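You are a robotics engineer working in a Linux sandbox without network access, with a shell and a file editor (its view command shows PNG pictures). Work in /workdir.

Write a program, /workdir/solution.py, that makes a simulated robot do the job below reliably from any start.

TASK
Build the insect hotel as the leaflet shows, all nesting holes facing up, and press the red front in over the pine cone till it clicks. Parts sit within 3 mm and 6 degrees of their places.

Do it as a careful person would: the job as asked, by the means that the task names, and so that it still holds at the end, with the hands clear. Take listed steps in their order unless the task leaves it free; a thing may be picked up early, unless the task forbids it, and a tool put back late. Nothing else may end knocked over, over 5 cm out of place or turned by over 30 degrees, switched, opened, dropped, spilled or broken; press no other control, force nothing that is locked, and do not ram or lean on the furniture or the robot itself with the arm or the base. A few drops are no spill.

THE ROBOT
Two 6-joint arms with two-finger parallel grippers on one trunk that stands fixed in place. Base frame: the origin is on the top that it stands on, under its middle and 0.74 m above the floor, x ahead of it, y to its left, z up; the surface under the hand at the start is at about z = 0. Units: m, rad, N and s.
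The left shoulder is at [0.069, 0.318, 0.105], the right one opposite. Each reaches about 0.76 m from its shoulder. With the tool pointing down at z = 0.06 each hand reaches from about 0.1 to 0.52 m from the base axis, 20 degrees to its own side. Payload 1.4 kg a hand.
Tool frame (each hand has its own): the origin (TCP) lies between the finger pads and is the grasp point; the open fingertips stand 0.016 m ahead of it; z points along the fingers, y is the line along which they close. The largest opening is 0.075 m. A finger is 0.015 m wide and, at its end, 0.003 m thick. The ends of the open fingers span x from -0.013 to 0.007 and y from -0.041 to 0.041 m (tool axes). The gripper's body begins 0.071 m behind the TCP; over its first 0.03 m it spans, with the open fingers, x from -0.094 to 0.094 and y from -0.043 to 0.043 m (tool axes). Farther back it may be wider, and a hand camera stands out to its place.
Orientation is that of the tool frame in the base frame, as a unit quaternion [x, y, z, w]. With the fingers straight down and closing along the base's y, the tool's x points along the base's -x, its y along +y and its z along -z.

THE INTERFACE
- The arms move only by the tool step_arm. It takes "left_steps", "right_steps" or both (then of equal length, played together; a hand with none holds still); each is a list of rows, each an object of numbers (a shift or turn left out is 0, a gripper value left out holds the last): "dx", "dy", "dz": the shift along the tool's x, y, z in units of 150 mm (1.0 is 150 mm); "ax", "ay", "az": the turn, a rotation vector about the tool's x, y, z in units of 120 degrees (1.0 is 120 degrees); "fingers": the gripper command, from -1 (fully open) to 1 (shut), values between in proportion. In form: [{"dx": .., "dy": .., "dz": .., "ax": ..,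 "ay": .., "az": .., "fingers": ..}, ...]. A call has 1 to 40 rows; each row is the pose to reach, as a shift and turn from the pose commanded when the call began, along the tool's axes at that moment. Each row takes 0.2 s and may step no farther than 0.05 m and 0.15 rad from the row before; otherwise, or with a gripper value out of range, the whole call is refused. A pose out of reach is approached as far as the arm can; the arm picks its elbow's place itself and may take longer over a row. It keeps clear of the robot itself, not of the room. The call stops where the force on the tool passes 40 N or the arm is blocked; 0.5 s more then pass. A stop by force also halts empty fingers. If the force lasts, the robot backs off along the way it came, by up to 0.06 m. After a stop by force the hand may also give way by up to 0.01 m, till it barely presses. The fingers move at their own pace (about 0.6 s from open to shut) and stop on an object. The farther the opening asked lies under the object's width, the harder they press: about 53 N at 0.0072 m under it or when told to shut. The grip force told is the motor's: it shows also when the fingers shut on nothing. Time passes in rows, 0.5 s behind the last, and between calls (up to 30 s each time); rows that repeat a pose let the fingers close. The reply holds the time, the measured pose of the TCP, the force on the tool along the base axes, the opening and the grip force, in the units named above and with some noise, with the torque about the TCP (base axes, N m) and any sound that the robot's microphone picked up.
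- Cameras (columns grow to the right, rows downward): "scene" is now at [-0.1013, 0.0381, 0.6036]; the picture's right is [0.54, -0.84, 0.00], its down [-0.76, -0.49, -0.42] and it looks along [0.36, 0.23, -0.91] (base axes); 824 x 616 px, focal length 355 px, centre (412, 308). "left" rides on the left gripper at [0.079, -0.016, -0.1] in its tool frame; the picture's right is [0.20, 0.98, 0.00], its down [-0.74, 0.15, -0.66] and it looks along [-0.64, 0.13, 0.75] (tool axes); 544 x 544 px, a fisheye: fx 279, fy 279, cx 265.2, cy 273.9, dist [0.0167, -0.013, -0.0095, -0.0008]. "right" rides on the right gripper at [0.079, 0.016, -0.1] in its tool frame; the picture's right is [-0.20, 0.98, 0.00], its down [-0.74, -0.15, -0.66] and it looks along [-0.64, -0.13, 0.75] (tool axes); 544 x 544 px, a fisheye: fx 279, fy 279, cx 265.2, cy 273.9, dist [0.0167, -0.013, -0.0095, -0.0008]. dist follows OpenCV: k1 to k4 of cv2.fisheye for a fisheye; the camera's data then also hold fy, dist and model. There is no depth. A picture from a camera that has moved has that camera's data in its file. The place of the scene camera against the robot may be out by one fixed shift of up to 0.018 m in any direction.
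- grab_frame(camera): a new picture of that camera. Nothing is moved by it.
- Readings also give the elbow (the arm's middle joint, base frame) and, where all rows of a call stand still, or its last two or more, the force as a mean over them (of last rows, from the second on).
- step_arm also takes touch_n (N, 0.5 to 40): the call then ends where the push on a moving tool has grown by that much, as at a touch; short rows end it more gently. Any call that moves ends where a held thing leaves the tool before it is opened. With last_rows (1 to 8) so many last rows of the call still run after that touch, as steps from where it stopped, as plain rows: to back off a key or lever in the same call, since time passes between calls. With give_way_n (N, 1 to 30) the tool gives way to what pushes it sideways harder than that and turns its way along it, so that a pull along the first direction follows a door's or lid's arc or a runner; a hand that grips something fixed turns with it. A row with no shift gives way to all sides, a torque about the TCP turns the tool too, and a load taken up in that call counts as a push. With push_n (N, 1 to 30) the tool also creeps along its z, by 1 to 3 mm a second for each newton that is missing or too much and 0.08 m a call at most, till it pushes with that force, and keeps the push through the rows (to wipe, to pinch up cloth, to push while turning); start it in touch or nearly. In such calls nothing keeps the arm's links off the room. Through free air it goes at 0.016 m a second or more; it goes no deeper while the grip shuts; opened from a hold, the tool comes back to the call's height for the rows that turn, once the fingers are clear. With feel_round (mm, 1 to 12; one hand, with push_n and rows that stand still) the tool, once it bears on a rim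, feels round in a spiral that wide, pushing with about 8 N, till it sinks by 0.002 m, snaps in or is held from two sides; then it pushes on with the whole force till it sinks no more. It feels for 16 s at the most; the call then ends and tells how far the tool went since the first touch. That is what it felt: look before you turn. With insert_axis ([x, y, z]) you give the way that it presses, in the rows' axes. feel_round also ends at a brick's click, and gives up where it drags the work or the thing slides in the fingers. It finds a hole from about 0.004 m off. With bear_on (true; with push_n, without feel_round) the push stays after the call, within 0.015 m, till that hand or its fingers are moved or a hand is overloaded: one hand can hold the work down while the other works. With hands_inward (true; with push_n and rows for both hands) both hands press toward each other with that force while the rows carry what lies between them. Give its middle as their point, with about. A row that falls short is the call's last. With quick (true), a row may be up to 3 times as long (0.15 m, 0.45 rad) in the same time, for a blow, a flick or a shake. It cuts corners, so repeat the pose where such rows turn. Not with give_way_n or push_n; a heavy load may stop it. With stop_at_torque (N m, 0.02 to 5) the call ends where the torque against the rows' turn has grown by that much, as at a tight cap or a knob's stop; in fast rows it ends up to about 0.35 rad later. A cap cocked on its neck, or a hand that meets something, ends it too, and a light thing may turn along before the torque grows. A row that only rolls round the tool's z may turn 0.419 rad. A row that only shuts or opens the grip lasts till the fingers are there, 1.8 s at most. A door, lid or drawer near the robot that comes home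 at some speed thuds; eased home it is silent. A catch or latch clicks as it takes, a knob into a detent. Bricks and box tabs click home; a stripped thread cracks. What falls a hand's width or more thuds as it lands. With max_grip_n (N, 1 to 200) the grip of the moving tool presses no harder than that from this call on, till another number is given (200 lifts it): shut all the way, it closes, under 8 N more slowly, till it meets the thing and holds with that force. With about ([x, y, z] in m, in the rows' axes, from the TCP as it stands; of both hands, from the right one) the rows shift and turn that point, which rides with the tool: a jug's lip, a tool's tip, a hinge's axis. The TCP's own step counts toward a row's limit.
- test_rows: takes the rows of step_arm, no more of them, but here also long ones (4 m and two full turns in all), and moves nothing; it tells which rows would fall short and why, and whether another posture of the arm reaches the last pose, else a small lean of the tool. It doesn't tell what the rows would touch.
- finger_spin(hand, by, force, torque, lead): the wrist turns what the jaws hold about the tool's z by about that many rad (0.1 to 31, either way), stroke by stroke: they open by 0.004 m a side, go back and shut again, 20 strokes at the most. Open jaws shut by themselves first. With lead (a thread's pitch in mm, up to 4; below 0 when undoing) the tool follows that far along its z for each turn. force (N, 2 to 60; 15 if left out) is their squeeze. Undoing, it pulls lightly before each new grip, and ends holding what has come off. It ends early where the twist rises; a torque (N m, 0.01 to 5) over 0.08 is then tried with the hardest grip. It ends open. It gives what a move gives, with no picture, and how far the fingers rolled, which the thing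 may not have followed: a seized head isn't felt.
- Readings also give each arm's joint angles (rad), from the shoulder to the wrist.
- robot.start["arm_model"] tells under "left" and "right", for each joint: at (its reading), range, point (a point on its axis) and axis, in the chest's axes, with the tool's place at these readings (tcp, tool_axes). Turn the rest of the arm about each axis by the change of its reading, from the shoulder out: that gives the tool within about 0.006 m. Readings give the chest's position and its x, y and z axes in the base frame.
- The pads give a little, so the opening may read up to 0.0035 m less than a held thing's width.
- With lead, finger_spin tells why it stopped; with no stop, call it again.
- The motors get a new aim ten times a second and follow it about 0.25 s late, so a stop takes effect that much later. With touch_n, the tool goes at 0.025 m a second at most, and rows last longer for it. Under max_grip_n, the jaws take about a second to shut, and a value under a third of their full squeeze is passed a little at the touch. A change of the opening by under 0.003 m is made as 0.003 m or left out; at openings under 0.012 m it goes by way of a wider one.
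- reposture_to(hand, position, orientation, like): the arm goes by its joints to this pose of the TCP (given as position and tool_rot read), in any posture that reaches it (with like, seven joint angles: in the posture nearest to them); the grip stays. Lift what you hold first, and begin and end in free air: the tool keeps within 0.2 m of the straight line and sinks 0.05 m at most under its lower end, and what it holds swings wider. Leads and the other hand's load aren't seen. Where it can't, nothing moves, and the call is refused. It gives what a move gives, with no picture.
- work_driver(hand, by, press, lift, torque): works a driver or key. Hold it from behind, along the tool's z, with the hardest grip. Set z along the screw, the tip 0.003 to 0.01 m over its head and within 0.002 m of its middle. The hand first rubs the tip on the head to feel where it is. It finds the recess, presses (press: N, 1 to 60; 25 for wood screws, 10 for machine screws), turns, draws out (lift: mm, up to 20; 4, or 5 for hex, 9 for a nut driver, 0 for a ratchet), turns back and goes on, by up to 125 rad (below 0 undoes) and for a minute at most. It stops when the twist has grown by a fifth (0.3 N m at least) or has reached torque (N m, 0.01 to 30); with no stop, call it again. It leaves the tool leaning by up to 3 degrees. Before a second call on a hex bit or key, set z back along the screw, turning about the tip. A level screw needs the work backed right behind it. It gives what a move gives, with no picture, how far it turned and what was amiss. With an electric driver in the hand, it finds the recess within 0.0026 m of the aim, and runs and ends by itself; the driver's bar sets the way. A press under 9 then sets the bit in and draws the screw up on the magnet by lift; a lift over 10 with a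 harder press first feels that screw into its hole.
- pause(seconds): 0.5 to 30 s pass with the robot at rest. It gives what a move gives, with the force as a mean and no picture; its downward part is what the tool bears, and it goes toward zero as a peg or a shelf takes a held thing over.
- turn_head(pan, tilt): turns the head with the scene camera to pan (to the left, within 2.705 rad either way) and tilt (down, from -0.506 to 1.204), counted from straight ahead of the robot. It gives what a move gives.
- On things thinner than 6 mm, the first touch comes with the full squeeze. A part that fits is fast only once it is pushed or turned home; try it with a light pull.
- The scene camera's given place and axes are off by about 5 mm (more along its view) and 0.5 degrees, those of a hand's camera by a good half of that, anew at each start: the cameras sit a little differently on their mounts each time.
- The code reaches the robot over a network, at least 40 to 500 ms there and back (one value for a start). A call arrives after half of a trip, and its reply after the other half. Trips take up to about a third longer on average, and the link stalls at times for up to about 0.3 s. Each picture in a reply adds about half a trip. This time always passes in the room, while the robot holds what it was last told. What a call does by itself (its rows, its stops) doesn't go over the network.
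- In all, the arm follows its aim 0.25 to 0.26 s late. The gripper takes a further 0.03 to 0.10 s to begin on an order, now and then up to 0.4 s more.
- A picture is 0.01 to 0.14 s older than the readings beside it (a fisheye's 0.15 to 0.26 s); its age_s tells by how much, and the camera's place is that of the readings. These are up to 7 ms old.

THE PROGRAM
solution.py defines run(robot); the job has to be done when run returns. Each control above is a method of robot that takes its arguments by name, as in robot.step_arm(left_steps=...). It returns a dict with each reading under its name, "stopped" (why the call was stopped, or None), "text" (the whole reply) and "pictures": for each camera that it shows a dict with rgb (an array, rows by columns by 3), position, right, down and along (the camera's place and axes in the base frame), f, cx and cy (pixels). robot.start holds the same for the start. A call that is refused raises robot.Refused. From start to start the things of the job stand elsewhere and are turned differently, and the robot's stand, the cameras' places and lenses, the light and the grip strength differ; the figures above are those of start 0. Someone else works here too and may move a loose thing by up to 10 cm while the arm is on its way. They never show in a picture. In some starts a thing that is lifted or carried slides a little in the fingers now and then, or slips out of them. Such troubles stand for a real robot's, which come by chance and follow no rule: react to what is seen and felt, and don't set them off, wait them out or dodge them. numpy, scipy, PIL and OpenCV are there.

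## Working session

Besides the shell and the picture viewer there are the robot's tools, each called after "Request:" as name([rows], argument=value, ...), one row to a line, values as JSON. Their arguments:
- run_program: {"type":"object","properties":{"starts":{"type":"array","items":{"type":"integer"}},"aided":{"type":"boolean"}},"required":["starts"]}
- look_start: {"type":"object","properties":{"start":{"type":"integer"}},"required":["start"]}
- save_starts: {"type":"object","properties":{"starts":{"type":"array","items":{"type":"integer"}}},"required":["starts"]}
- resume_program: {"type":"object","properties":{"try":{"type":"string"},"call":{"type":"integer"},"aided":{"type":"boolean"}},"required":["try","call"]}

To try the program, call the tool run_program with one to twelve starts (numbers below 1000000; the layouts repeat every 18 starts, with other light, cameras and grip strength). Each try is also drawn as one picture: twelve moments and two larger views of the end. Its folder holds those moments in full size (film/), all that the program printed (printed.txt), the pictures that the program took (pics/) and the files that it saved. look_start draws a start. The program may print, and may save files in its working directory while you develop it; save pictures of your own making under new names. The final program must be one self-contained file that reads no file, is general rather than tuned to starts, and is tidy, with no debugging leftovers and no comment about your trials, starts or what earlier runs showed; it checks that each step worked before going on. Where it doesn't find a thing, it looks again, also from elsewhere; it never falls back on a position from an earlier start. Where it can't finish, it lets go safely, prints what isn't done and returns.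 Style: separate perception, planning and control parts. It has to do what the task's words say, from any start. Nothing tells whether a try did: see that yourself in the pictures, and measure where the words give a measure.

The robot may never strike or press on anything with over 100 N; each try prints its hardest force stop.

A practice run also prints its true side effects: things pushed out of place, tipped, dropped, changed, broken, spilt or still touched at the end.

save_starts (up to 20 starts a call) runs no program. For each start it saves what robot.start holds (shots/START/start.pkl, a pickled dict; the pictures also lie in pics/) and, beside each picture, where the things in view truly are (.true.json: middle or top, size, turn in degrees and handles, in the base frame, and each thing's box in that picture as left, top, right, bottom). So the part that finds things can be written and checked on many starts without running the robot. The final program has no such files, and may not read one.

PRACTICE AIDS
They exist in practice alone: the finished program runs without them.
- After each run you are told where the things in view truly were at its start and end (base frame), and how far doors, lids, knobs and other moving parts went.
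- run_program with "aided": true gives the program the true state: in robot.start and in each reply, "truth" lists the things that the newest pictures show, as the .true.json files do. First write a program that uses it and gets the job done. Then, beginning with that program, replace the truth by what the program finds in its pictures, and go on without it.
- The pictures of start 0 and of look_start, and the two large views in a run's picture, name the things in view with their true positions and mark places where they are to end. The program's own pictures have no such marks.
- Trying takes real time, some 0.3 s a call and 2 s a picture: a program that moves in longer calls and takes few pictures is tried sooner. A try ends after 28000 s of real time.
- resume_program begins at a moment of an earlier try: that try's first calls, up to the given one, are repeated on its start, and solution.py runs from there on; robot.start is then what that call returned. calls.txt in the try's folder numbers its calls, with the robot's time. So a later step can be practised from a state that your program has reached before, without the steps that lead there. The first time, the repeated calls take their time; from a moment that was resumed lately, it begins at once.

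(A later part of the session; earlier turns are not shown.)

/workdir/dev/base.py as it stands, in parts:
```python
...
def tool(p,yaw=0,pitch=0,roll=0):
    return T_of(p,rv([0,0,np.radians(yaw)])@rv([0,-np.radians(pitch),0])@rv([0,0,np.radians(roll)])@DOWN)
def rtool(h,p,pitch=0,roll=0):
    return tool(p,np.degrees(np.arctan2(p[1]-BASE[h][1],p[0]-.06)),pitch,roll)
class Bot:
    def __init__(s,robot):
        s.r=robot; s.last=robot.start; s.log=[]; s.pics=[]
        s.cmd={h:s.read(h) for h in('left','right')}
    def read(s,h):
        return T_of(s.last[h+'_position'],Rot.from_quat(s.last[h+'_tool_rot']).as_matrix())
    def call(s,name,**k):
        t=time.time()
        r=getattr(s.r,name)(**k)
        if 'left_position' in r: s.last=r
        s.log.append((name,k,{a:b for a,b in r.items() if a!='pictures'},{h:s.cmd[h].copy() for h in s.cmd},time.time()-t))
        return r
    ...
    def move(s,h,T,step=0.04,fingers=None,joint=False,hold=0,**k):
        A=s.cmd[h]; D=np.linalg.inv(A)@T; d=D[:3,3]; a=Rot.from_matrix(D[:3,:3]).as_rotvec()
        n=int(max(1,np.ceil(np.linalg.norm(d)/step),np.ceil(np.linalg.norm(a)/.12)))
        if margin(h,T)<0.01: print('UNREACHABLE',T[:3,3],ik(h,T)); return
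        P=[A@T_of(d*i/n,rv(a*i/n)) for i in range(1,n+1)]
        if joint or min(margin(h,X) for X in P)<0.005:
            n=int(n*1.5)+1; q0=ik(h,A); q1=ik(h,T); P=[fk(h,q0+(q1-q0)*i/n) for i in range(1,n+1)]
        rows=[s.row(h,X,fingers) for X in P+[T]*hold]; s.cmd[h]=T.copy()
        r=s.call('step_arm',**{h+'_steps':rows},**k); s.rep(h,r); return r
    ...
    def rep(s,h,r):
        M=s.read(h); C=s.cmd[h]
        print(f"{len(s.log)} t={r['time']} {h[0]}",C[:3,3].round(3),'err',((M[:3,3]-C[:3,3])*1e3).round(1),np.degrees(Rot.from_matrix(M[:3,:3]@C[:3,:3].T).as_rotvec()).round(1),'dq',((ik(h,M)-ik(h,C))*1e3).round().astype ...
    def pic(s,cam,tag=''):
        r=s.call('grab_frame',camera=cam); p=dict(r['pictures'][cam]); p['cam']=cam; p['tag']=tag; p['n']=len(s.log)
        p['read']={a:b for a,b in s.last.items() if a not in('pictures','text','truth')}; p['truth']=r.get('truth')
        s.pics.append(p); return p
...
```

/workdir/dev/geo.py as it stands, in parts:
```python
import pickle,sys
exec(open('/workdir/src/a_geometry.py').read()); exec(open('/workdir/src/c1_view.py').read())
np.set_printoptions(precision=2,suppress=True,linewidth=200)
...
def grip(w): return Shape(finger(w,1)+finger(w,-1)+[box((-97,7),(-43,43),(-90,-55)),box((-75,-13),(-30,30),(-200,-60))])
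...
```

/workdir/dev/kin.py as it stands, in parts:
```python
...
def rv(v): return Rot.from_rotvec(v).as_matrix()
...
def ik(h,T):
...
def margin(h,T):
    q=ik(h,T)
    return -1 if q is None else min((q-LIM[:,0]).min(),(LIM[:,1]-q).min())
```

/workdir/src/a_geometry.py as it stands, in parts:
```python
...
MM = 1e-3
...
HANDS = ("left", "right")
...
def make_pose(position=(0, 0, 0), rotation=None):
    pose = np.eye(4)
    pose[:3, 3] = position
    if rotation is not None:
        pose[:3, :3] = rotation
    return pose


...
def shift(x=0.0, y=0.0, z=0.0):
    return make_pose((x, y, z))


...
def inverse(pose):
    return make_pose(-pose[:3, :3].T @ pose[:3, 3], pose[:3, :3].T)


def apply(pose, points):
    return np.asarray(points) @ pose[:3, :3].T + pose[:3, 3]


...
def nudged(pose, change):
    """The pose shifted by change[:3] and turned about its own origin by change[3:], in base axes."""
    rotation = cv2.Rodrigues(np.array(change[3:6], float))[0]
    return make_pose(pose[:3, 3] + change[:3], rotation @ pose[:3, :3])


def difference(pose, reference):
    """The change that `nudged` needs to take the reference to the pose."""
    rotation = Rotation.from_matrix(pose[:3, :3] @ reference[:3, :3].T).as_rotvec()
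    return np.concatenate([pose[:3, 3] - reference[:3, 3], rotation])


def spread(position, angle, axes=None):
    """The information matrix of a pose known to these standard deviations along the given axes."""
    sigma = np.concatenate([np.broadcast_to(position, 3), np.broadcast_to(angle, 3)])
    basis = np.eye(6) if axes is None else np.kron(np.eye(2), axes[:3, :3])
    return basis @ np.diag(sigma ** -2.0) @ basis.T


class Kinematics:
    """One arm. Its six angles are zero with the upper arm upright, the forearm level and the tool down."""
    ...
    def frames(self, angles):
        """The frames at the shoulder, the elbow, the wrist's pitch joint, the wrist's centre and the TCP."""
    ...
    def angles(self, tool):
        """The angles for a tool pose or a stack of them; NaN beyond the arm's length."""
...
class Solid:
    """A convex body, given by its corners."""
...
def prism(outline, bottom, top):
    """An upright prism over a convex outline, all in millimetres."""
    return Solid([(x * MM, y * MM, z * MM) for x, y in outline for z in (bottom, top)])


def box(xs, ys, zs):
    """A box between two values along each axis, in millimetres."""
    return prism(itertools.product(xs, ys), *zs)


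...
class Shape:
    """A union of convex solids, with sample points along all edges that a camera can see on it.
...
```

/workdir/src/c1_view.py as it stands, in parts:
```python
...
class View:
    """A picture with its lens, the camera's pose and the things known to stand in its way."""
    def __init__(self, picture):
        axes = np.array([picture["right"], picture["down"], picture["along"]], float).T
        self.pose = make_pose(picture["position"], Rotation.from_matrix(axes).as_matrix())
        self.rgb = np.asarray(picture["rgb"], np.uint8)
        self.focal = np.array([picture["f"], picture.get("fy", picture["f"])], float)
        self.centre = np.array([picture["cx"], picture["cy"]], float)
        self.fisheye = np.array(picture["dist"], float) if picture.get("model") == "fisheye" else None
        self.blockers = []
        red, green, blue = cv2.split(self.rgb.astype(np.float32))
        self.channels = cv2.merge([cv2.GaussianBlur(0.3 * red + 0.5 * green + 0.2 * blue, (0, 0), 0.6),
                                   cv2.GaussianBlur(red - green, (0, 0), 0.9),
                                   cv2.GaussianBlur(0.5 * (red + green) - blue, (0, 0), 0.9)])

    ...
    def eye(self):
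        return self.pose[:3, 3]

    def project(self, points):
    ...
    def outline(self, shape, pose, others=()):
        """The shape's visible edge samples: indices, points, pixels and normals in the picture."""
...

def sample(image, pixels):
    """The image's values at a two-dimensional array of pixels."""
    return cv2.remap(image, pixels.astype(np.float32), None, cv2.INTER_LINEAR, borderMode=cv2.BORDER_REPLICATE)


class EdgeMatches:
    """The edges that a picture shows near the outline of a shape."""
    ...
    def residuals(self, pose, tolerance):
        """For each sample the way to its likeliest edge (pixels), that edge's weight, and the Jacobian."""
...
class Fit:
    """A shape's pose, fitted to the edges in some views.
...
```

View /workdir/view/a.png

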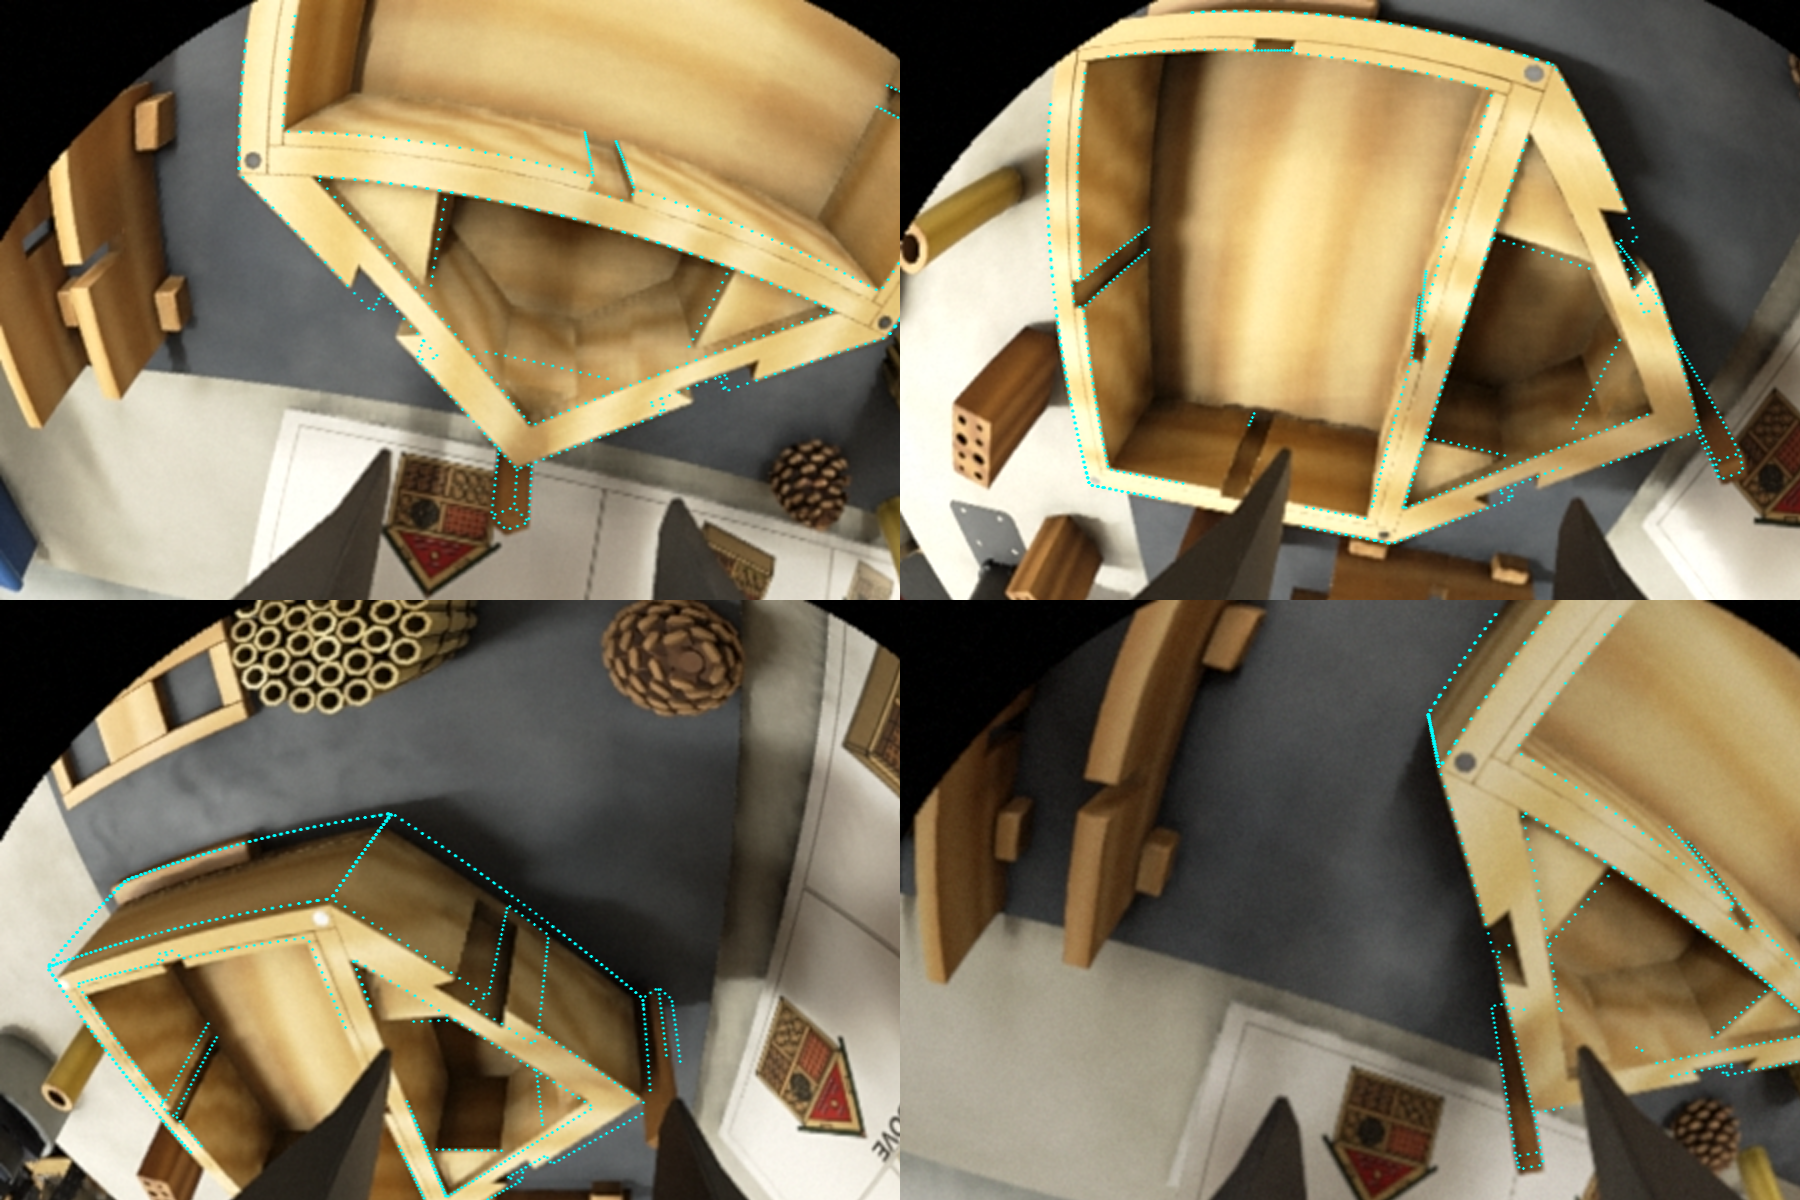

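```bash
cd /workdir
cat > dev/geo2.py <<'E'
import sys,os; sys.path.insert(0,'/workdir/dev')
from geo import *
from scipy.spatial import cKDTree
G=dict(hx=295,hy=20,ix=55.5,iy=79.5,gd=3.8,wall=8,top=72,floor=20,gw=5,rt=15,dm=10,db=13,dd=6,dc=73,dz=26,ly=38,lx=125,lz=66,apex=158.6,pw=6.4,pz=91,
 bt=9,by=-270,bl=73,bh=91,sl=58.5,ll=82.5,dt=4.5,dh=64,nw=5,nz=38,mx0=205,mx1=500,my0=-385,my1=420)
if os.path.exists('dev/G.pkl'): G.update(pickle.load(open('dev/G.pkl','rb')))
def moved(S,T): return [Solid(apply(T,s.corners)) for s in S]
def scene(g):
    globals().update({k+'_':v for k,v in g.items()})
    ox,oy=ix_+gd_+wall_,iy_+gd_+wall_; S=[prism([(-ox,-oy),(-ox,oy),(ox,oy),(ox,-oy),(apex_,0)],12,floor_)]
    r2=2**.5; Z=(floor_,top_)
    for s in(1,-1):
        S+=[box((s*(ix_+gd_),s*ox),(-oy,oy),Z),box((-ix_-gd_,ix_+gd_),(s*(iy_+gd_),s*oy),Z)]
        for t in(1,-1): S+=[box((s*ix_,s*(ox-1)),(t*gw_,t*(oy-1)),Z),box((t*gw_,t*(ox-1)),(s*iy_,s*(oy-1)),Z)]
        P=lambda u,d:(apex_-(u+d)/r2,s*(u-d)/r2)
        L=(apex_-ox)*r2
        S+=[prism([P(dd_,dd_),P(rt_,rt_),P(L-rt_,rt_),P(L-dd_,dd_)],*Z),prism([P(0,0),P(dd_,dd_),P(dc_-db_,dd_),P(dc_-dm_,0)],*Z),prism([P(L,0),P(L-dd_,dd_),P(dc_+db_,dd_),P(dc_+dm_,0)],*Z),prism([P(dc_-db_,dd_),P(dc_-dm_,0),P(dc_+db_,dd_),P(dc_+dm_,0)],floor_,dz_)]
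        ia=apex_-rt_*r2
        S+=[prism([(ox,s*ly_),(ox,s*(ia-ox)),(ia-ly_,s*ly_)],13,lz_)]
    S+=[prism([(lx_,ia-lx_),(lx_,lx_-ia),(ia,0)],13,lz_),prism([(apex_,0),(apex_+pw_,pw_),(apex_+pw_,-pw_),(apex_+2*pw_,0)],12,pz_)]
    S=moved(S,shift(hx_*MM,hy_*MM))
    S+=[box((400-sl_,400+sl_),(-145-dt_,-145+dt_),(12,nz_)),box((400-ll_,400+ll_),(-205-dt_,-205+dt_),(nz_,dh_))]
    for s in(1,-1): S+=[box((400+s*nw_,400+s*sl_),(-145-dt_,-145+dt_),(nz_,dh_)),box((400+s*nw_,400+s*ll_),(-205-dt_,-205+dt_),(12,nz_))]
    for y in(by_,by_-65): S+=[box((400-bl_,400+bl_),(y-bt_/2,y+bt_/2),(12,bh_))]
    S+=[box((mx0_,mx1_),(my0_,my1_),(0,12))]
    return Shape(S)
def load(run,ks):
    d=pickle.load(open(run+'/data.pkl','rb')); T=pickle.load(open(run+'/ba.pkl','rb')); V=[]
    for k in ks:
        p=d['pics'][k]; v=View(p); h=p['cam']; v.k=k; v.p=p
        M=make_pose(p['read'][h+'_position'],Rotation.from_quat(p['read'][h+'_tool_rot']).as_matrix()); v.X=inverse(v.pose)@M; v.M=M; v.g=grip(p['read'][h+'_width'])
        setpose(v,T[k]); V.append(v)
    return V
def setpose(v,T): v.pose=T; v.blockers=[(v.g,T@v.X,5*MM)]
def locate(v,S,n=12,O=shift(.35,0,.05)):
    rng=np.random.default_rng(0); best=None
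    for i in range(n):
        c=make_pose(v.eye); T=nudged(c,rng.normal(size=6)*[.002,.002,.002,.015,.015,.015]*(i>0))@inverse(c)
        f=Fit(S,T,[v],spread(.05,.1),12)
        if best is None or f.support>best.support: best=f
    setpose(v,inverse(best.pose)@v.pose); return best
def joint(V,G,free,scene,reaches=(6,4,3,2,2,2)):
    for reach in reaches:
        S=scene(G); D=[]
        for k in free:
            S2=scene({**G,k:G[k]+1e-3}); key=lambda s:np.c_[s.points,abs(s.tangents)*1e-3]; i=cKDTree(key(S2)).query(key(S))[1]; d=(S2.points[i]-S.points)/1e-3; d[np.linalg.norm(d,axis=1)>.01]=0; D.append(d)
        D=np.stack(D,-1); n=len(free); A=np.eye(n)*.1; b=np.zeros(n)
        for v in V:
            f=Fit(S,np.eye(4),[v],spread(.05,.1),reach); setpose(v,inverse(f.pose)@v.pose); v.sup=f.support
            m=EdgeMatches(v,S,np.eye(4),reach); r,w,J=m.residuals(np.eye(4),reach*.5); K=np.einsum('ni,nik->nk',m.pull,D[m.chosen])
            Hc=np.linalg.inv((J.T*w)@J+np.eye(6)); B=(K.T*w)@J; A+=(K.T*w)@K-B@Hc@B.T; b+=(K.T*w)@r-B@Hc@((J.T*w)@r)
        x=np.linalg.solve(A,b)
        for k,e in zip(free,x): G[k]+=e
    print(np.array([v.sup for v in V])); print(' '.join('%s=%.2f(%.2f)'%(k,G[k],s) for k,s in zip(free,np.sqrt(np.diag(np.linalg.inv(A))))))
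if __name__=='__main__':
    V=load('runs/004_start17',[0,1,5,6,7,8,9,10,11,15,16,17,18,19,20,21,22,23,24,25])
    H=pickle.load(open('dev/H17.pkl','rb')); S=scene(G)
    for v in V: setpose(v,shift(.295,.02)@inverse(H)@v.pose); locate(v,S)
    joint(V,G,[k for k in G if k not in('floor',)],scene)
    S=scene(G)
    for v in V: locate(v,S,6)
    joint(V,G,[k for k in G if k not in('floor',)],scene)
    pickle.dump(G,open('dev/G.pkl','wb')); pickle.dump({v.k:v.pose for v in V},open('runs/004_start17/poses.pkl','wb'))
E
time python3 dev/geo2.py
```

```text
[0.74 0.7  0.72 0.81 0.69 0.7  0.79 0.76 0.71 0.72 0.67 0.71 0.64 0.63 0.58 0.64 0.68 0.66 0.66 0.7 ]
hx=294.90(0.10) hy=20.07(0.16) ix=55.01(0.06) iy=79.00(0.09) gd=3.91(0.10) wall=8.11(0.10) top=72.47(0.15) gw=5.05(0.05) rt=14.36(0.05) dm=9.82(0.09) db=13.51(0.18) dd=6.97(0.08) dc=74.31(0.11) dz=23.77(0.80) ly=39.77(0.08) lx=126.09(0.23) lz=66.55(0.18) apex=158.47(0.16) pw=6.60(0.05) pz=92.22(0.24) bt=8.74(0.05) by=-270.08(0.07) bl=72.10(0.08) bh=91.12(0.18) sl=58.52(0.07) ll=82.42(0.08) dt=4.81(0.02) dh=64.20(0.16) nw=5.05(0.05) nz=38.55(0.30) mx0=210.28(0.18) mx1=503.26(0.20) my0=-380.62(0.17) my1=418.65(0.88)
[0.74 0.72 0.73 0.85 0.74 0.71 0.81 0.78 0.72 0.74 0.68 0.73 0.65 0.63 0.61 0.65 0.69 0.66 0.67 0.72]
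hx=294.96(0.10) hy=19.90(0.16) ix=54.96(0.06) iy=78.88(0.09) gd=3.90(0.10) wall=8.10(0.10) top=71.78(0.14) gw=5.03(0.05) rt=14.35(0.05) dm=9.82(0.09) db=13.49(0.18) dd=6.96(0.08) dc=74.21(0.11) dz=20.52(0.52) ly=39.72(0.08) lx=125.97(0.22) lz=65.88(0.17) apex=158.30(0.15) pw=6.59(0.05) pz=91.52(0.23) bt=8.70(0.05) by=-270.12(0.07) bl=72.24(0.07) bh=90.14(0.16) sl=58.50(0.07) ll=82.41(0.08) dt=4.81(0.02) dh=63.37(0.15) nw=5.05(0.05) nz=37.76(0.30) mx0=210.72(0.17) mx1=504.77(0.20) my0=-379.45(0.15) my1=417.36(0.86)
real	1m12.300s
user	1m20.993s
sys	0m0.148s
```

```bash
cd /workdir
cat > dev/t.py <<'E'
import sys; sys.path.insert(0,'dev')
from geo2 import *
def orth(v,o,ex,ey,n,lab=None,gam=.7):
    j,i=np.meshgrid(np.arange(n[0]),np.arange(n[1])); X=(np.array(o)+j[...,None]*np.array(ex)+i[...,None]*np.array(ey))*MM
    im=cv2.remap(v.rgb,v.project(X).astype(np.float32),None,cv2.INTER_CUBIC); im=np.ascontiguousarray((255*(im/255.)**gam).astype(np.uint8)[...,::-1])
    a=np.argmax(np.abs(ex)); b=np.argmax(np.abs(ey)); st=int(round(10/abs(ex[a])))
    for q in range(0,n[0],st):
        cv2.putText(im,'%d'%round(o[a]+q*ex[a]),(q-10,n[1]-3),0,.35,(255,255,0))
        for r in range(0,n[1],st): cv2.circle(im,(q,r),1,(255,0,255),-1)
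    for r in range(0,n[1],st): cv2.putText(im,'%d'%round(o[b]+r*ey[b]),(2,r+4),0,.35,(255,255,0))
    return im
if __name__=='__main__':
    PS=pickle.load(open('runs/004_start17/poses.pkl','rb')); V={v.k:v for v in load('runs/004_start17',PS)}
    for k in V: setpose(V[k],PS[k])
    n=(800,400)
    a=orth(V[20],(320,-346.3,80),(.2,0,0),(0,0,-.2),n); b=orth(V[19],(320,-300,70),(.2,0,0),(0,-.2,0),n)
    c=orth(V[24],(320,-140.3,80),(.2,0,0),(0,0,-.2),n); d=orth(V[18],(320,-209.7,80),(.2,0,0),(0,0,-.2),n)
    e=orth(V[20],(320,-339.3,80),(.2,0,0),(0,0,-.2),n); f=orth(V[5],(320,-140.3,80),(.2,0,0),(0,0,-.2),n)
    print([(k,V[k].eye*1e3) for k in(18,19,20,24)])
    cv2.imwrite('view/a.png',np.vstack([np.hstack([a,b]),np.hstack([e,c]),np.hstack([d,f])]))
E
python3 dev/t.py; cp dev/t.py dev/orth.py
```

```text
[(18, array([ 388.61, -281.55,  210.36])), (19, array([ 386.31, -345.66,  217.83])), (20, array([ 387.43, -423.51,  218.72])), (24, array([369.2 , -76.04, 210.4 ]))]
```

View /workdir/view/a.png

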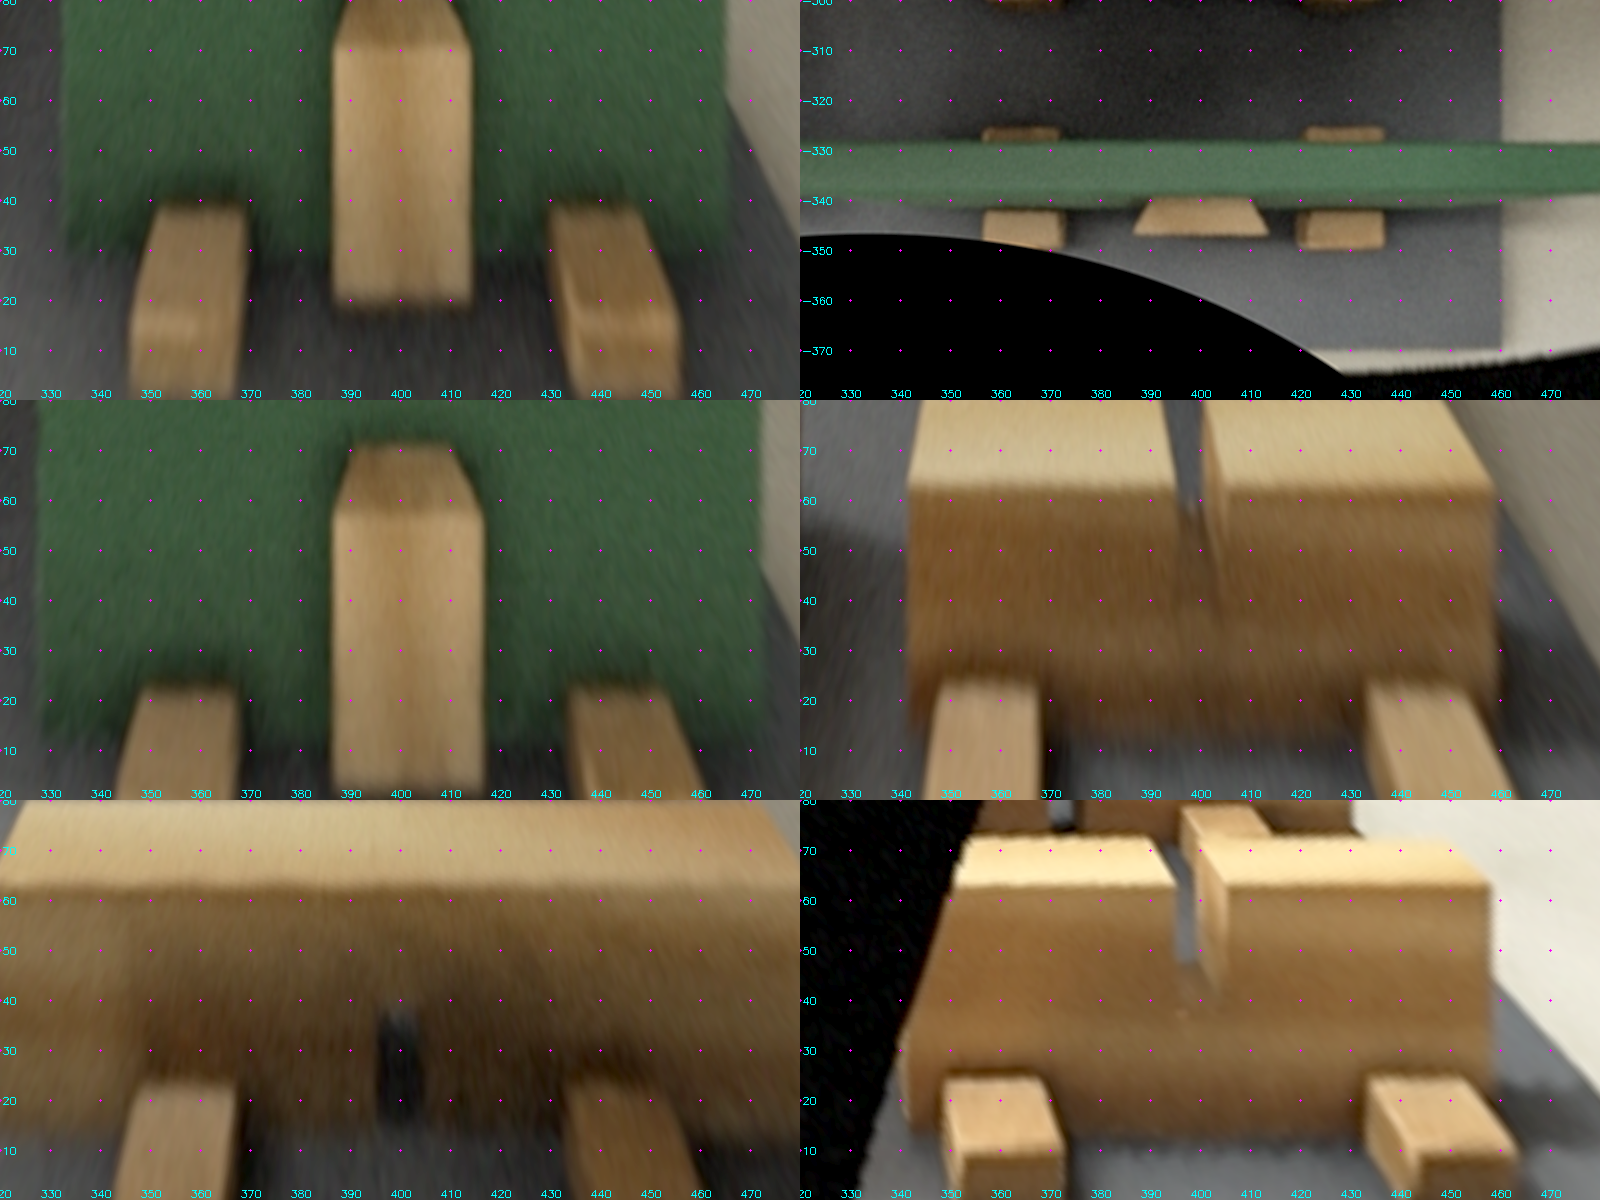

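```bash
cd /workdir
cat > dev/e3.py <<'E'
def main(b):
    rng=np.random.default_rng(1)
    oy=[t for t in b.r.start['truth'] if t['name']=='short divider'][0]['centre'][1]+.145
    for h,sg in(('left',1),('right',-1)):
        T=b.cmd[h]; p=T[:3,3]+[0,0,.1]; b.move(h,rtool(h,p,30))
        b.move(h,tool([.15,.55*sg,.25],70*sg,45),joint=True)
    b.call('turn_head',pan=0,tilt=1.0); b.pic('scene')
    for h,sg in(('left',1),('right',-1)):
        b.move(h,rtool(h,[.3,oy+.1*sg,.22],30),joint=True); n=0
        while n<22:
            p=np.array([.33,oy+.02,.17])+rng.uniform(-1,1,3)*[.1,.12,.04]
            T=rtool(h,p,rng.uniform(0,40),rng.uniform(-100,100)); T[:3,:3]=rv(np.r_[rng.uniform(-.4,.4,2),0])@T[:3,:3]
            if margin(h,T)<.08: continue
            c=T[:3,:3]@[.079,0,-.1]+p; a=T[:3,:3]@[-.25,0,.97]; d=np.array([.32,oy+.02,.06])-c
            if c[2]<.17 or a@d/np.linalg.norm(d)<.93: continue
            b.move(h,T,joint=True,hold=1); b.pic(h); n+=1
        b.move(h,rtool(h,[.3,oy+.1*sg,.22],30),joint=True); b.move(h,tool([.15,.55*sg,.25],70*sg,45),joint=True)
E
python3 - <<'E'
s=open('/workdir/dev/base.py').read()
s=s.replace("        print(f\"{len(s.log)} t=","        say(f\"{len(s.log)} t=").replace("class Bot:","def say(*a): print(*a,file=open('log.txt','a'))\nclass Bot:")
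s=s.replace("            n=int(n*1.5)+1; q0=ik(h,A); q1=ik(h,T);","            q0=ik(h,A); q1=ik(h,T); n=min(39,max(int(n*1.5)+1,int(abs(q1-q0).max()/.1)));")
open('/workdir/dev/base.py','w').write(s)
E
cat dev/kin.py dev/base.py dev/e3.py > solution.py
```

```text
(no output)
```

Request:
run_program(starts=[3,8], aided=true)

```text
start 3: the program ran to its end; ended at 284 s after 100 calls; force stops 0; side effects: none; picture: runs/006_start3/film.png
truly, at the start (base frame, m): short divider middle [0.4, -0.145, 0.038], turned 0.0 degrees; long divider middle [0.4, -0.205, 0.038], turned 0.0 degrees; bamboo tube middle [0.164, 0.316, 0.034], turned -5.0 degrees; bamboo tube middle [0.193, 0.013, 0.034], turned -16.0 degrees; bamboo tube middle [0.173, 0.107, 0.034], turned -147.0 degrees; bamboo tube middle [0.375, 0.435, 0.034], turned 80.0 degrees; bamboo tube middle [0.332, 0.417, 0.046], turned -77.0 degrees; bamboo tube middle [0.339, 0.249, 0.046], turned -88.0 degrees; bamboo tube middle [0.305, 0.19, 0.046], turned -100.0 degrees; drilled block middle [0.269, -0.129, 0.046], turned -5.0 degrees; drilled block middle [0.175, -0.068, 0.034], turned -159.0 degrees; drilled block middle [0.172, -0.143, 0.034], turned -96.0 degrees; nesting brick middle [0.215, -0.27, 0.046], turned 56.0 degrees; reed bundle middle [0.385, 0.19, 0.046], turned -90.0 degrees; pine cone middle [0.469, 0.187, 0.033], turned 16.0 degrees; roof board middle [0.4, -0.274, 0.052], turned 0.0 degrees
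truly, at the end (base frame, m): short divider middle [0.4, -0.145, 0.038], turned 0.0 degrees; long divider middle [0.4, -0.205, 0.038], turned 0.0 degrees; bamboo tube middle [0.164, 0.316, 0.034], turned -5.0 degrees; bamboo tube middle [0.193, 0.013, 0.034], turned -16.0 degrees; bamboo tube middle [0.173, 0.107, 0.034], turned -147.0 degrees; bamboo tube middle [0.375, 0.435, 0.034], turned 80.0 degrees; bamboo tube middle [0.332, 0.417, 0.046], turned -77.0 degrees; bamboo tube middle [0.339, 0.249, 0.046], turned -88.0 degrees; bamboo tube middle [0.305, 0.19, 0.046], turned -100.0 degrees; drilled block middle [0.269, -0.129, 0.046], turned -5.0 degrees; drilled block middle [0.175, -0.068, 0.034], turned -159.0 degrees; drilled block middle [0.172, -0.143, 0.034], turned -96.0 degrees; nesting brick middle [0.215, -0.27, 0.046], turned 56.0 degrees; reed bundle middle [0.385, 0.19, 0.046], turned -90.0 degrees; pine cone middle [0.469, 0.187, 0.033], turned 16.0 degrees; roof board middle [0.4, -0.274, 0.052], turned 0.0 degrees

start 8: the program ran to its end; ended at 223 s after 100 calls; force stops 0; side effects: none; picture: runs/006_start8/film.png
truly, at the start (base frame, m): short divider middle [0.4, -0.045, 0.038], turned 0.0 degrees; long divider middle [0.4, -0.105, 0.038], turned 0.0 degrees; bamboo tube middle [0.145, 0.446, 0.034], turned 9.0 degrees; bamboo tube middle [0.224, 0.508, 0.046], turned 1.0 degrees; bamboo tube middle [0.162, 0.235, 0.012], turned -92.0 degrees; bamboo tube middle [0.286, 0.504, 0.046], turned -15.0 degrees; bamboo tube middle [0.375, 0.518, 0.046], turned 165.0 degrees; bamboo tube middle [0.305, 0.35, 0.046], turned -150.0 degrees; bamboo tube middle [0.305, 0.29, 0.046], turned -100.0 degrees;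 drilled block middle [0.17, 0.115, 0.034], turned -149.0 degrees; drilled block middle [0.16, 0.017, 0.034], turned -15.0 degrees; drilled block middle [0.179, -0.06, 0.034], turned -33.0 degrees; nesting brick middle [0.257, -0.178, 0.046], turned -94.0 degrees; reed bundle middle [0.385, 0.29, 0.046], turned -90.0 degrees; pine cone middle [0.477, 0.309, 0.033], turned 56.0 degrees; roof board middle [0.4, -0.174, 0.052], turned 0.0 degrees
truly, at the end (base frame, m): short divider middle [0.4, -0.045, 0.038], turned 0.0 degrees; long divider middle [0.4, -0.105, 0.038], turned 0.0 degrees; bamboo tube middle [0.224, 0.508, 0.046], turned 1.0 degrees; bamboo tube middle [0.162, 0.235, 0.012], turned -92.0 degrees; bamboo tube middle [0.375, 0.518, 0.046], turned 165.0 degrees; bamboo tube middle [0.305, 0.35, 0.046], turned -150.0 degrees; bamboo tube middle [0.305, 0.29, 0.046], turned -100.0 degrees; drilled block middle [0.17, 0.115, 0.034], turned -149.0 degrees; drilled block middle [0.16, 0.017, 0.034], turned -15.0 degrees; drilled block middle [0.179, -0.06, 0.034], turned -33.0 degrees; nesting brick middle [0.257, -0.178, 0.046], turned -94.0 degrees; reed bundle middle [0.385, 0.29, 0.046], turned -90.0 degrees; pine cone middle [0.477, 0.309, 0.033], turned 56.0 degrees; roof board middle [0.4, -0.174, 0.052], turned 0.0 degrees; roof board middle [0.4, -0.239, 0.052], turned 0.0 degrees; gable front middle [0.416, 0.42, 0.024], turned -90.0 degrees
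```

```bash
cd /workdir; python3 -c "
import pickle
d=pickle.load(open('runs/006_start8/data.pkl','rb'))
print({t['name']:t for p in d['pics'] for t in p['truth'] if t['name'] not in ('bamboo tube','drilled block','short divider','long divider','nesting brick','reed bundle','pine cone')})"
cat >> src/c1_view.py <<'E'


def edge_score(view, shape, poses, blur, others=()):
    """How well the picture's edges run along the shape's outline, for a stack of similar poses."""
    chosen, _, _, normals = view.outline(shape, poses[0], others)
    stride = 1 + len(chosen) // 150
    chosen, normals = chosen[::stride], normals[::stride]
    if len(chosen) < 8:
        return np.zeros(len(poses))
    points = shape.points[chosen] @ poses[:, :3, :3].transpose(0, 2, 1) + poses[:, None, :3, 3]
    doubled = np.stack([normals[:, 0] ** 2 - normals[:, 1] ** 2, 2 * normals[:, 0] * normals[:, 1]], axis=1)
    return np.sum(sample(view.edge_map(blur), view.project(points)) * doubled, axis=2).mean(axis=1)


def search(shape, pose, views, prior, others=(), tries=6):
    """The best fit among all poses that the prior allows."""
    changes = np.random.default_rng(0).multivariate_normal(np.zeros(6), np.linalg.inv(prior), 6000)
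    changes[0] = 0
    poses = np.tile(pose, (len(changes), 1, 1))
    poses[:, :3, 3] += changes[:, :3]
    poses[:, :3, :3] = Rotation.from_rotvec(changes[:, 3:]).as_matrix() @ pose[:3, :3]
    scores = sum(edge_score(view, shape, poses, 4.0, others) for view in views)
    fits = [Fit(shape, start, views, prior, 12, others, pose) for start in poses[np.argsort(-scores)[:tries]]]
    return max(fits, key=lambda fit: fit.support)
E
python3 - <<'E'
p='/workdir/src/c1_view.py'; s=open(p).read()
s=s.replace('''        self.blockers = []
''','''        self.blockers = []
        self._edge_maps = {}
''')
s=s.replace('''

def sample(image''','''
    def edge_map(self, blur):
        """Where there are edges and how they run: their normals at the doubled angle, blurred."""
        if blur not in self._edge_maps:
            dy, dx = np.gradient(self.channels, axis=(0, 1))
            xx, yy, xy = (dx * dx).sum(axis=2), (dy * dy).sum(axis=2), (dx * dy).sum(axis=2)
            doubled = np.dstack([xx - yy, 2 * xy]) / (xx + yy + 100.0)[..., None]
            self._edge_maps[blur] = cv2.GaussianBlur(doubled, (0, 0), blur)
        return self._edge_maps[blur]


def sample(image''')
open(p,'w').write(s)
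E
cat > dev/cal0.py <<'E'
import sys; sys.path.insert(0,'dev')
from geo2 import *
import time
def hotel_shape():
    g=dict(G,hx=0,hy=0,ix=55,iy=79,gd=4,wall=8,top=72,gw=5,rt=14.2,dm=10,db=13.5,dd=7,dc=74.2,dz=20.01,ly=40,lx=126,lz=66,apex=158.1,pw=6.4,pz=91.5)
    return Shape(scene(g).solids[:25])
H=hotel_shape()
if __name__=='__main__':
  for run,oy in(('runs/006_start3',0),('runs/006_start8',.1)):
    d=pickle.load(open(run+'/data.pkl','rb')); out=[]; t0=time.time(); H0=shift(.295,.02+oy)
    for p in d['pics']:
        h=p['cam']
        if h=='scene': continue
        v=View(p); M=make_pose(p['read'][h+'_position'],Rotation.from_quat(p['read'][h+'_tool_rot']).as_matrix()); v.blockers=[(grip(.075),M,7*MM)]
        c=M[:3,3]-H0[:3,3]; A=np.eye(6); A[:3,3:]=np.cross(np.eye(3),c).T
        f=search(H,H0,[v],A.T@spread(.006,.04)@A)
        out.append(dict(h=h,C=v.pose,M=M,T=H0@inverse(f.pose)@v.pose,sup=f.support,n=f.count,info=f.information,H=f.pose,q=p['read'][h+'_joint angles']))
    print(np.array([o['sup'] for o in out]),time.time()-t0); pickle.dump((d['start'],out),open(run+'/cal.pkl','wb'))
E
python3 dev/cal0.py
cat > dev/cal1.py <<'E'
import sys; sys.path.insert(0,'dev')
from geo import *
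from scipy.optimize import least_squares
def torque(K,a):
    sh,el,pi,wr,to=K.frames(a)
    pts=np.array([(sh[:3,3]+el[:3,3])/2,(el[:3,3]+pi[:3,3])/2,wr[:3,3],apply(to,[-.044,0,-.09])]); m=np.array([1.24,.85,.85,.6])
    out=[0]
    for o,ax,k in((sh,sh[:3,1],0),(el,el[:3,1],1),(pi,pi[:3,1],2),(wr,-wr[:3,0],3)):
        out.append((np.cross(pts[k:]-o[:3,3],[0,0,-9.81])@ax)@m[k:])
    return np.array(out+[0])
for run,oy in(('runs/006_start3',0),('runs/006_start8',.1)):
    st,out=pickle.load(open(run+'/cal.pkl','rb')); H0=shift(.295,.02+oy)
    for h in HANDS:
        K=Kinematics(h,st); O=[o for o in out if o['h']==h]; A=np.array([K.angles(o['M']) for o in O]); dirs=np.sign(np.diff(np.vstack([A[:1]*0,A]),axis=0)); TQ=np.array([torque(K,a) for a in A])
        ok=[i for i,o in enumerate(O) if o['sup']>.55 and i>0]
        Xs=np.array([difference(inverse(o['M'])@o['C'],inverse(O[0]['M'])@O[0]['C']) for o in O]); print(run,h,len(ok),'X scatter',Xs.std(0)*1e3)
        for name,mask in(('off',[1,0,0,0,0]),('off+cam',[1,1,0,0,0]),('+flex',[1,1,1,0,0]),('+flex+sign',[1,1,1,1,0]),('+flex+dir',[1,1,1,0,1]),('all',[1,1,1,1,1])):
            sig=(np.array([[.05]*6,[.003]*3+[.005]*3,[.02]*6,[.01]*6,[.01]*6])*np.array(mask)[:,None])
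            def pred(x,i):
                x=x.reshape(5,6)*sig; o=O[i]; M=K.tool(A[i]+x[0]+x[2]*TQ[i]+x[3]*np.tanh(TQ[i]/.05)+x[4]*dirs[i]); return M@nudged(inverse(o['M'])@o['C'],x[1])
            def res(x):
                r=[x*.5]
                for i in ok:
                    o=O[i]; e=difference(pred(x,i)@inverse(o['C'])@o['H'],H0); r.append(np.linalg.cholesky(np.linalg.inv(np.linalg.inv(o['info'])+np.diag([2e-4]*3+[1e-3]*3)**2)).T@e)
                return np.concatenate(r)
            s=least_squares(res,np.zeros(30),max_nfev=8); x=s.x.reshape(5,6)*sig
            E=np.array([difference(O[i]['T']@inverse(O[i]['C'])@O[i]['M'],pred(s.x,i)@inverse(O[i]['C'])@O[i]['M']) for i in ok])
            print('  %-11s'%name,'rms',np.sqrt((E**2).mean(0))*1e3,*([x[k]*1e3 for k in range(5) if mask[k]] if name in('all','+flex') else []))
E
python3 dev/cal1.py
```

```text
{'roof board': {'name': 'roof board', 'centre': [0.4, -0.174, 0.052], 'size': [0.146, 0.016, 0.079], 'yaw': 0.0, 'tilt': 0, 'foot_top_z': [0.012, 0.091]}, 'gable front': {'name': 'gable front', 'centre': [0.416, 0.42, 0.024], 'size': [0.14, 0.07, 0.024], 'yaw': -90.0, 'tilt': 0, 'foot_top_z': [0.012, 0.036]}}
[0.88 0.83 0.86 0.86 0.89 0.86 0.89 0.73 0.82 0.86 0.86 0.82 0.88 0.81 0.83 0.81 0.87 0.77 0.86 0.89 0.81 0.8  0.84 0.85 0.84 0.81 0.8  0.84 0.87 0.86 0.78 0.84 0.79 0.87 0.8  0.88 0.77 0.87 0.87
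 0.77 0.85 0.82 0.86 0.89] 10.947284698486328
[0.81 0.85 0.86 0.87 0.77 0.89 0.85 0.87 0.84 0.86 0.87 0.83 0.87 0.86 0.9  0.78 0.88 0.82 0.88 0.84 0.87 0.85 0.76 0.81 0.86 0.76 0.88 0.87 0.83 0.78 0.76 0.79 0.88 0.78 0.79 0.86 0.77 0.86 0.9
 0.78 0.85 0.85 0.76 0.81] 11.000857591629028
runs/006_start3 left 21 X scatter [0.21 0.36 0.21 1.55 1.33 1.34]
  off         rms [2.13 1.82 1.5  5.31 5.21 6.14]
  off+cam     rms [1.46 0.81 0.73 3.66 6.5  4.44]
  +flex       rms [1.3  0.98 0.57 4.53 5.46 4.4 ] [-11.91 -11.17  10.33 -20.17  -3.37  30.77] [ 1.62  1.49 -1.5  -7.47 -4.81  1.61] [ 0.    0.97 -1.03  7.69 25.29  0.  ]
  +flex+sign  rms [1.28 0.97 0.57 4.55 5.54 4.37]
  +flex+dir   rms [1.23 0.98 0.57 4.68 5.3  4.25]
  all         rms [1.21 0.96 0.56 4.7  5.36 4.22] [-12.01 -11.67   7.5  -16.5   -3.32  30.83] [ 1.55  1.51 -1.51 -7.75 -5.21  1.6 ] [ 0.    1.22 -0.6   6.44 16.07  0.  ] [ 0.   -0.46  0.33 -2.57  1.94  0.  ] [-1.11 -0.05  0.43 -0.2   0.47 -0.43]
runs/006_start3 right 21 X scatter [0.23 0.32 0.16 0.85 1.07 0.92]
  off         rms [1.82 1.41 1.37 4.78 7.64 3.03]
  off+cam     rms [1.6  1.47 1.07 5.93 6.95 4.17]
  +flex       rms [1.24 1.47 0.59 6.13 5.24 3.53] [ 16.51 -26.13  38.78 -41.54   8.8   -1.12] [-2.55  0.85 -2.2   2.99 -2.03  5.05] [-0.    2.07 -2.72  3.83  0.99  0.  ]
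  +flex+sign  rms [1.23 1.46 0.59 6.13 5.26 3.51]
  +flex+dir   rms [1.13 1.44 0.6  6.22 4.73 3.04]
  all         rms [1.13 1.44 0.59 6.21 4.76 3.03] [ 17.14 -23.25  40.92 -39.93   9.84   0.09] [-2.49  0.62 -2.68  3.33 -4.23  4.37] [-0.    2.08 -3.53  4.21 -3.04 -0.  ] [-0.   -0.93  1.62 -1.6   0.96 -0.  ] [-1.72 -0.68 -0.52 -0.57 -1.06 -0.69]
runs/006_start8 left 21 X scatter [0.24 0.23 0.23 1.41 1.25 0.82]
  off         rms [2.44 3.04 1.74 7.51 6.35 8.79]
  off+cam     rms [2.01 1.81 1.65 9.24 8.86 6.26]
  +flex       rms [ 1.36  2.14  0.81 10.28  6.56  6.05] [-24.39 -39.43  35.51 -39.44 -24.69  21.74] [-2.56  2.17  3.82 -5.83  0.    5.89] [-0.    3.05 -2.23 11.15 34.46  0.  ]
  +flex+sign  rms [ 1.35  2.13  0.81 10.32  6.62  6.05]
  +flex+dir   rms [ 1.36  2.08  0.8  10.38  6.37  5.63]
  all         rms [ 1.35  2.07  0.79 10.42  6.39  5.66] [-24.95 -38.36  36.34 -41.3  -24.81  21.09] [-2.74  2.22  3.31 -6.17 -0.8   6.07] [-0.    3.24 -2.3  12.29 12.68  0.  ] [-0.   -1.5   1.46 -0.67  2.52  0.  ] [-1.67 -1.03 -0.48  0.66 -0.45  0.64]
runs/006_start8 right 21 X scatter [0.3  0.3  0.21 1.08 1.04 1.29]
  off         rms [0.78 0.84 0.93 2.93 4.2  2.46]
  off+cam     rms [0.75 0.82 0.76 3.49 3.5  2.72]
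  +flex       rms [0.67 0.74 0.76 3.35 2.85 2.64] [-13.04   4.7  -38.02  29.62  -7.61 -43.74] [-0.31  0.53  3.27  1.63 -0.14 -2.7 ] [ 0.    1.23  5.09  2.99 17.6   0.  ]
  +flex+sign  rms [0.67 0.74 0.76 3.34 2.88 2.63]
  +flex+dir   rms [0.47 0.53 0.72 3.07 2.25 2.28]
  all         rms [0.47 0.53 0.72 3.07 2.26 2.27] [-12.71   7.36 -31.34  27.97  -6.42 -44.12] [-0.59  0.51  2.63  1.54 -1.96 -1.79] [ 0.    1.06  4.14  2.74 17.26 -0.  ] [ 0.    0.3  -1.25  1.13  0.78  0.  ] [-2.25  0.09  0.53  0.07 -0.93 -0.64]
```

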